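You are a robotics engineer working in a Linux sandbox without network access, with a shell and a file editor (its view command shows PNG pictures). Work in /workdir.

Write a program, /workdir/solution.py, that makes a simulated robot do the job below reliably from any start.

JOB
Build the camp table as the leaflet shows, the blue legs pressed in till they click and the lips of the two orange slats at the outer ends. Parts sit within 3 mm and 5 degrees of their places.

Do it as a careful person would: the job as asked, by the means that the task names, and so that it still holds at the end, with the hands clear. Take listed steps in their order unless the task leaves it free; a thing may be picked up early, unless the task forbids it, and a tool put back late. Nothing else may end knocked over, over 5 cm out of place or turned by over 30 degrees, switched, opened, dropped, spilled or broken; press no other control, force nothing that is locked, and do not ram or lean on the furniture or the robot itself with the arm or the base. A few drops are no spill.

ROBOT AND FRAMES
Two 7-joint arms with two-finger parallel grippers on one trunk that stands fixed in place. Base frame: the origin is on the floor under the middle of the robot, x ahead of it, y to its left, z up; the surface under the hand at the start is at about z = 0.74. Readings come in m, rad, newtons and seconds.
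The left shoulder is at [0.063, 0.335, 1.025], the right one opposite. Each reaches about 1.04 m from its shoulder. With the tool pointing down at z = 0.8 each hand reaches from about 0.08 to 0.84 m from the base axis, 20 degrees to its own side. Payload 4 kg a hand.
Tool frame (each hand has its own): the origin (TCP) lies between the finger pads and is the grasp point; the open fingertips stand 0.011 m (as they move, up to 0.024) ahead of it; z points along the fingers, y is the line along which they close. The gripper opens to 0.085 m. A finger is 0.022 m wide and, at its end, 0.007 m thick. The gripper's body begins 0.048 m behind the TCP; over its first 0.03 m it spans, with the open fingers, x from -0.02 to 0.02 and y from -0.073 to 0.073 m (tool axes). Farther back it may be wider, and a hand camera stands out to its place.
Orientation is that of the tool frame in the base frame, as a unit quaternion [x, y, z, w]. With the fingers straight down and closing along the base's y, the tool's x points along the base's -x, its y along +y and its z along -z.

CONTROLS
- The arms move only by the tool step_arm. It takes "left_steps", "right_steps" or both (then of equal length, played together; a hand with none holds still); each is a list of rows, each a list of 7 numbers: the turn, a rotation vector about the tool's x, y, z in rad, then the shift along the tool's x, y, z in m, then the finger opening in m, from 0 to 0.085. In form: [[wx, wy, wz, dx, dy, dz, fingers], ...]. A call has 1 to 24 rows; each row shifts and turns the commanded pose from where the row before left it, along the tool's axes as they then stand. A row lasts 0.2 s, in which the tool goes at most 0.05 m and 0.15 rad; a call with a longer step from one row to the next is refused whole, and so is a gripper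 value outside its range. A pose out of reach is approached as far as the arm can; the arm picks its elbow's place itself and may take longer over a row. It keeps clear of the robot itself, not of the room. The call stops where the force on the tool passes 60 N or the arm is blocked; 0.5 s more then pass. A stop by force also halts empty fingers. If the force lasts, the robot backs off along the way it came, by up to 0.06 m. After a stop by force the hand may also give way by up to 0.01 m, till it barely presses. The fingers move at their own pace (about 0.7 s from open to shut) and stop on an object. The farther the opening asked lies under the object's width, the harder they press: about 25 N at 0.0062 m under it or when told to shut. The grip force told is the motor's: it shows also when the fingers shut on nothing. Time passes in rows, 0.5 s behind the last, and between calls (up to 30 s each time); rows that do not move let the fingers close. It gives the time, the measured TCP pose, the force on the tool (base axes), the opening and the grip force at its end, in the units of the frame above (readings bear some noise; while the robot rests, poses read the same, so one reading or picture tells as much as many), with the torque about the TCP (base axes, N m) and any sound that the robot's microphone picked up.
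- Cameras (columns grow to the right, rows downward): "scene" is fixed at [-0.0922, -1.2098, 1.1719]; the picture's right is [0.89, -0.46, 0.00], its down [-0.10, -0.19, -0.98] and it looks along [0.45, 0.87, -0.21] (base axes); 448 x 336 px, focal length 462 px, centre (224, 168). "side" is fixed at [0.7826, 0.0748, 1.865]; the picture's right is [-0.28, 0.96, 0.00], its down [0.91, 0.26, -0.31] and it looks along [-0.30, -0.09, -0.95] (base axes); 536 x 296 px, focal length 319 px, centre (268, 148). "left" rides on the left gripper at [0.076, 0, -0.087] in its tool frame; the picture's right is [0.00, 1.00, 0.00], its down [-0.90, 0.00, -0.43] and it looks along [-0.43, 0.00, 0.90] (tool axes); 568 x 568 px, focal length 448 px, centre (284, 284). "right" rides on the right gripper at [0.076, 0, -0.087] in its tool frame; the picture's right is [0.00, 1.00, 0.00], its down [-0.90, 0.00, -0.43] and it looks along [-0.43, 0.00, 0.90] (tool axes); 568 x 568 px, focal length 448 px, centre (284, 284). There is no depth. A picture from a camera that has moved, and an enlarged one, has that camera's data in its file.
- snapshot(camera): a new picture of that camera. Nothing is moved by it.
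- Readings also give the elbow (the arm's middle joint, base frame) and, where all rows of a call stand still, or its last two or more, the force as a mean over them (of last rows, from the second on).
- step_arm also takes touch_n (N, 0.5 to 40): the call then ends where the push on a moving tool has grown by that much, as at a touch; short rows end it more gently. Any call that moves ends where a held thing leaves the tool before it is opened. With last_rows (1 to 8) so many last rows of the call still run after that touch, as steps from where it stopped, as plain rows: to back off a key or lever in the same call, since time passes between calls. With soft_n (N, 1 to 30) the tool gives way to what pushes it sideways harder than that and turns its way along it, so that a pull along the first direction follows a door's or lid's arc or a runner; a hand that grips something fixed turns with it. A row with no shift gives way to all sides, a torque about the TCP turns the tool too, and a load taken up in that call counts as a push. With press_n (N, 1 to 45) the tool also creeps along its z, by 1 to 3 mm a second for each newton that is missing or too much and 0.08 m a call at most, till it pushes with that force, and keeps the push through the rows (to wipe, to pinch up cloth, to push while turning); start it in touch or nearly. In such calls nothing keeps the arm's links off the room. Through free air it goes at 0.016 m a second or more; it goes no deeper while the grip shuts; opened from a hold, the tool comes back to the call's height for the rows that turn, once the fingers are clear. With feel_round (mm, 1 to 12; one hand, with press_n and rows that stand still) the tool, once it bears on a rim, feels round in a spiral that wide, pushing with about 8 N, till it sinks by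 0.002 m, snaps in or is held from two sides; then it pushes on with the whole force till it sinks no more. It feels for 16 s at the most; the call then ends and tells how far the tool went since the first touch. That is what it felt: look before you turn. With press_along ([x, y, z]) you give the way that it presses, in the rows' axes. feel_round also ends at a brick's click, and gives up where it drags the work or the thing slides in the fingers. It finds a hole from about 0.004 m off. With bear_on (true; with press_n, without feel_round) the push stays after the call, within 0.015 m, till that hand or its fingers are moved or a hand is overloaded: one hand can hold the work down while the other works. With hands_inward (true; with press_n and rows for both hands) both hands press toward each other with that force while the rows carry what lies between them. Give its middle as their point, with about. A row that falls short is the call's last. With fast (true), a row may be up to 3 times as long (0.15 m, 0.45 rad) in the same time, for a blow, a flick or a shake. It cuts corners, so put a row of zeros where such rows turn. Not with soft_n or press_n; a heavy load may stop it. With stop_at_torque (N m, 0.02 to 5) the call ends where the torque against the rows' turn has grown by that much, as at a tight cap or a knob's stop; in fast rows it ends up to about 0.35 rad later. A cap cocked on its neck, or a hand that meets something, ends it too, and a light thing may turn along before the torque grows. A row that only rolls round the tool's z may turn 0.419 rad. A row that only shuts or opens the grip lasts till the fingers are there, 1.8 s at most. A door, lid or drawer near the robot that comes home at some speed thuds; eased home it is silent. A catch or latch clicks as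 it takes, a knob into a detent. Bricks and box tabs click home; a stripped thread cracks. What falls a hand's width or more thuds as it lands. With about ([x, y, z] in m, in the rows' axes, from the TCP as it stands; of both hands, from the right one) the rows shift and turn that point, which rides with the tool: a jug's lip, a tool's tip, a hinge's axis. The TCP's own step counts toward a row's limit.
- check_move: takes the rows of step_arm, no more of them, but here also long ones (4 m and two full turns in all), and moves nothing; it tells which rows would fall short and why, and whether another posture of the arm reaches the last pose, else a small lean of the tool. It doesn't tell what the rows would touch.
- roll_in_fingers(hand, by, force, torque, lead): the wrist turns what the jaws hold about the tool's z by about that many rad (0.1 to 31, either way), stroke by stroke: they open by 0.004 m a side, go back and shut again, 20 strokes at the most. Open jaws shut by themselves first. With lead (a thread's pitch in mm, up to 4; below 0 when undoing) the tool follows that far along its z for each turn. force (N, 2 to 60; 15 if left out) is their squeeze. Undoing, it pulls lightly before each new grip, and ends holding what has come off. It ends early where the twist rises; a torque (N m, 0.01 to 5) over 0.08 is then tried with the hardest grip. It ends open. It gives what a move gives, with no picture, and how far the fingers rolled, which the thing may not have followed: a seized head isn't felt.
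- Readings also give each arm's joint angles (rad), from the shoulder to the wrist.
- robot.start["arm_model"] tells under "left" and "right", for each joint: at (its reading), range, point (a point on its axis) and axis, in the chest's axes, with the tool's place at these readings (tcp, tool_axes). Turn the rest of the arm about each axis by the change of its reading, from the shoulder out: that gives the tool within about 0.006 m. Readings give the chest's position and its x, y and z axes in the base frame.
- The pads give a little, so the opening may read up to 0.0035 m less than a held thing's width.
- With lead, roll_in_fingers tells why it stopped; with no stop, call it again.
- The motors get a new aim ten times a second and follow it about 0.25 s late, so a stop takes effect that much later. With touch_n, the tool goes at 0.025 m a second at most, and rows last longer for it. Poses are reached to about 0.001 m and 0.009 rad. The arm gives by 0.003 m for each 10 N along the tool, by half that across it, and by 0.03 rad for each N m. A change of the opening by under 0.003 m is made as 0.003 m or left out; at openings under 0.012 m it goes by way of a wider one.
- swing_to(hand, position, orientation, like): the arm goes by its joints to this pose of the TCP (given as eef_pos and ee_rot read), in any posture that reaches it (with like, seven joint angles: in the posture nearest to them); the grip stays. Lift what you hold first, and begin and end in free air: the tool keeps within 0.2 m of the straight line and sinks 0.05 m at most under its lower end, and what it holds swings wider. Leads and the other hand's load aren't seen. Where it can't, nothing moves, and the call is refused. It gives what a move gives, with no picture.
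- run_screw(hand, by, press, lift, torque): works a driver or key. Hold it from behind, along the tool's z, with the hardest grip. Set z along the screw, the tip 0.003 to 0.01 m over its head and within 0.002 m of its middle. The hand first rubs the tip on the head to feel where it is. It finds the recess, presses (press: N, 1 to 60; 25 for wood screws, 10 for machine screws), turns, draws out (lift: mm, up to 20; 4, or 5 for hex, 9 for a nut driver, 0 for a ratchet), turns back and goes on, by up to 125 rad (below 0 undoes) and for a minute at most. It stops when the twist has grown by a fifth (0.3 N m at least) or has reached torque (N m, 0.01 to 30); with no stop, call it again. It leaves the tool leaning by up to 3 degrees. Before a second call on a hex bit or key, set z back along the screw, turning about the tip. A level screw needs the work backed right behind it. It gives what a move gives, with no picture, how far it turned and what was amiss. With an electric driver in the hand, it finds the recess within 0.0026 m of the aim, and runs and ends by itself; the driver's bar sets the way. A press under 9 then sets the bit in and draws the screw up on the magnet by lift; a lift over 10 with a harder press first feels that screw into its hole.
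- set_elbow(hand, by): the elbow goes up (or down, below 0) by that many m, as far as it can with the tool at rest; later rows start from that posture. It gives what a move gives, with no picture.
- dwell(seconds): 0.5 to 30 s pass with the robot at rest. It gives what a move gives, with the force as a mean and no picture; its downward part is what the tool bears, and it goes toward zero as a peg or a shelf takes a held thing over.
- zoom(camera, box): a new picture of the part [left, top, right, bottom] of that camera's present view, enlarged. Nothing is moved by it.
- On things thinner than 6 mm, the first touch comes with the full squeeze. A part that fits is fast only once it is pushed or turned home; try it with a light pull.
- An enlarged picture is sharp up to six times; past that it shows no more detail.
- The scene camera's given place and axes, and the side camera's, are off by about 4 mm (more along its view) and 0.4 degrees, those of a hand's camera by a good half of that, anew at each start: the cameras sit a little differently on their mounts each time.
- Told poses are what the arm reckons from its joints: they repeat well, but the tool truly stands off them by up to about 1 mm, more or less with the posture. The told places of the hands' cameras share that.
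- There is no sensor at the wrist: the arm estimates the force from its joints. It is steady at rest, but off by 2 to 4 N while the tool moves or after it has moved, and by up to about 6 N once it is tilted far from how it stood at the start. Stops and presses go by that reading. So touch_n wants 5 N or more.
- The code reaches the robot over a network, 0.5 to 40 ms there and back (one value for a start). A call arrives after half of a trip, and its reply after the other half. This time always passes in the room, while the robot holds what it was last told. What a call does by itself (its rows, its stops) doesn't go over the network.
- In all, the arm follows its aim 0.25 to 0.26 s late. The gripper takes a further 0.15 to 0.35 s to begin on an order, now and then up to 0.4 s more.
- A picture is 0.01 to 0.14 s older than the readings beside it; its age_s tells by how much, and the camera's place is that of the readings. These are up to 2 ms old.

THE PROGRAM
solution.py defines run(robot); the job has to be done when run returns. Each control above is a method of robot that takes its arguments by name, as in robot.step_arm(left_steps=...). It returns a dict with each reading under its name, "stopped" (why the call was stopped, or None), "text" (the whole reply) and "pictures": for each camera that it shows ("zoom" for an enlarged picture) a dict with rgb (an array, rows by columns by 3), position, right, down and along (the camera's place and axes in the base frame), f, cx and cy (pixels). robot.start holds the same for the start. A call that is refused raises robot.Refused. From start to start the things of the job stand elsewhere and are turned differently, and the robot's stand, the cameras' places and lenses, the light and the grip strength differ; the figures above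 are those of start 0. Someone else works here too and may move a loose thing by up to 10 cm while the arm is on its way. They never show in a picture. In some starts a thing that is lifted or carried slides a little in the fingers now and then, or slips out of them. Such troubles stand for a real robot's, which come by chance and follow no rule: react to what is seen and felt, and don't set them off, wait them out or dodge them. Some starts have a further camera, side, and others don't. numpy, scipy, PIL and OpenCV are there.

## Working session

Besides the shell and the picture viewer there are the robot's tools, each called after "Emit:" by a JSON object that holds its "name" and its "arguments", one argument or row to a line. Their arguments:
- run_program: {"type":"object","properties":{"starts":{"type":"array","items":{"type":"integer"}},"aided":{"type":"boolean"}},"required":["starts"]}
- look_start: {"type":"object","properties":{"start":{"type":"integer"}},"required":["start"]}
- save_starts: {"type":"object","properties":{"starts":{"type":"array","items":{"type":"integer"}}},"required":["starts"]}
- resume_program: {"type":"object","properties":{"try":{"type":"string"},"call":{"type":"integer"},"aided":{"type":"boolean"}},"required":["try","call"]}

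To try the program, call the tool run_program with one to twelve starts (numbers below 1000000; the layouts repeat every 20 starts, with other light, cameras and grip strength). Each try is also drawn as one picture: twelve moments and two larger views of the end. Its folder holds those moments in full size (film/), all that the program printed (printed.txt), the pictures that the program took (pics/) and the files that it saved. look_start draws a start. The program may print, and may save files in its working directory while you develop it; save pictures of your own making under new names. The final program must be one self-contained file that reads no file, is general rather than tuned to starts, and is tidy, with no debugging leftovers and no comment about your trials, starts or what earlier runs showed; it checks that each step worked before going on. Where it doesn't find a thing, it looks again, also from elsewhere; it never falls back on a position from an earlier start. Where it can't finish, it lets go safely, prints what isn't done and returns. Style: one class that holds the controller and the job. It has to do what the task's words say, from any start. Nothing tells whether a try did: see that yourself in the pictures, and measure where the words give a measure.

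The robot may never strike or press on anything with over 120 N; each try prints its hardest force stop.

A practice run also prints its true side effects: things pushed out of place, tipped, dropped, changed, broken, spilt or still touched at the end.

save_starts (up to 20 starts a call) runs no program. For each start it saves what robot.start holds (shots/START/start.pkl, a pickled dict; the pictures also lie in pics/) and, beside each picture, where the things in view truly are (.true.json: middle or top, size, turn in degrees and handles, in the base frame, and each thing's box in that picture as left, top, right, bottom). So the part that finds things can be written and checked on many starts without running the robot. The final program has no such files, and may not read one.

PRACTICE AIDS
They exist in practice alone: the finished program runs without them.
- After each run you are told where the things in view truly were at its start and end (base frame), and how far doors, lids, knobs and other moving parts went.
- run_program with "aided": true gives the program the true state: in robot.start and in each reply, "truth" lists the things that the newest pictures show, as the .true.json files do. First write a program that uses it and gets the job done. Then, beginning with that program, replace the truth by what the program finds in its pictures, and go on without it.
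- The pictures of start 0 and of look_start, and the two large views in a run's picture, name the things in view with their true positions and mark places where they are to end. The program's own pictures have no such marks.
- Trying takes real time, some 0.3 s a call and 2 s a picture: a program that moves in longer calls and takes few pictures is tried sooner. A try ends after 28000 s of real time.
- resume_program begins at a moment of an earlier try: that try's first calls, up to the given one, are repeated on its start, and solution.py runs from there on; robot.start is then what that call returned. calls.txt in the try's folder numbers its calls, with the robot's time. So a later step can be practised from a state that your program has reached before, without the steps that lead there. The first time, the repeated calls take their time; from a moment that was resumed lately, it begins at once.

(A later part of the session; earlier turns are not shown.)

View /workdir/runs/051_start297/film/08_477s.png

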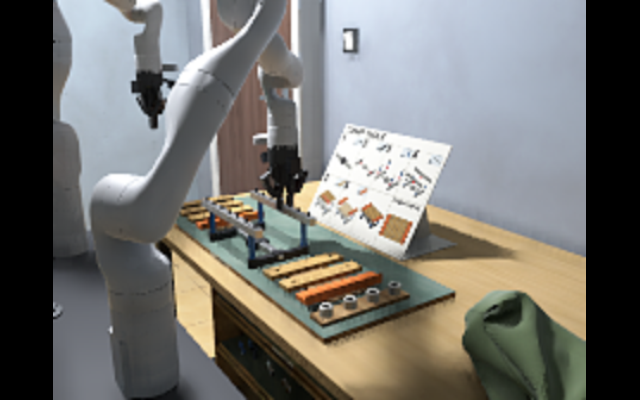

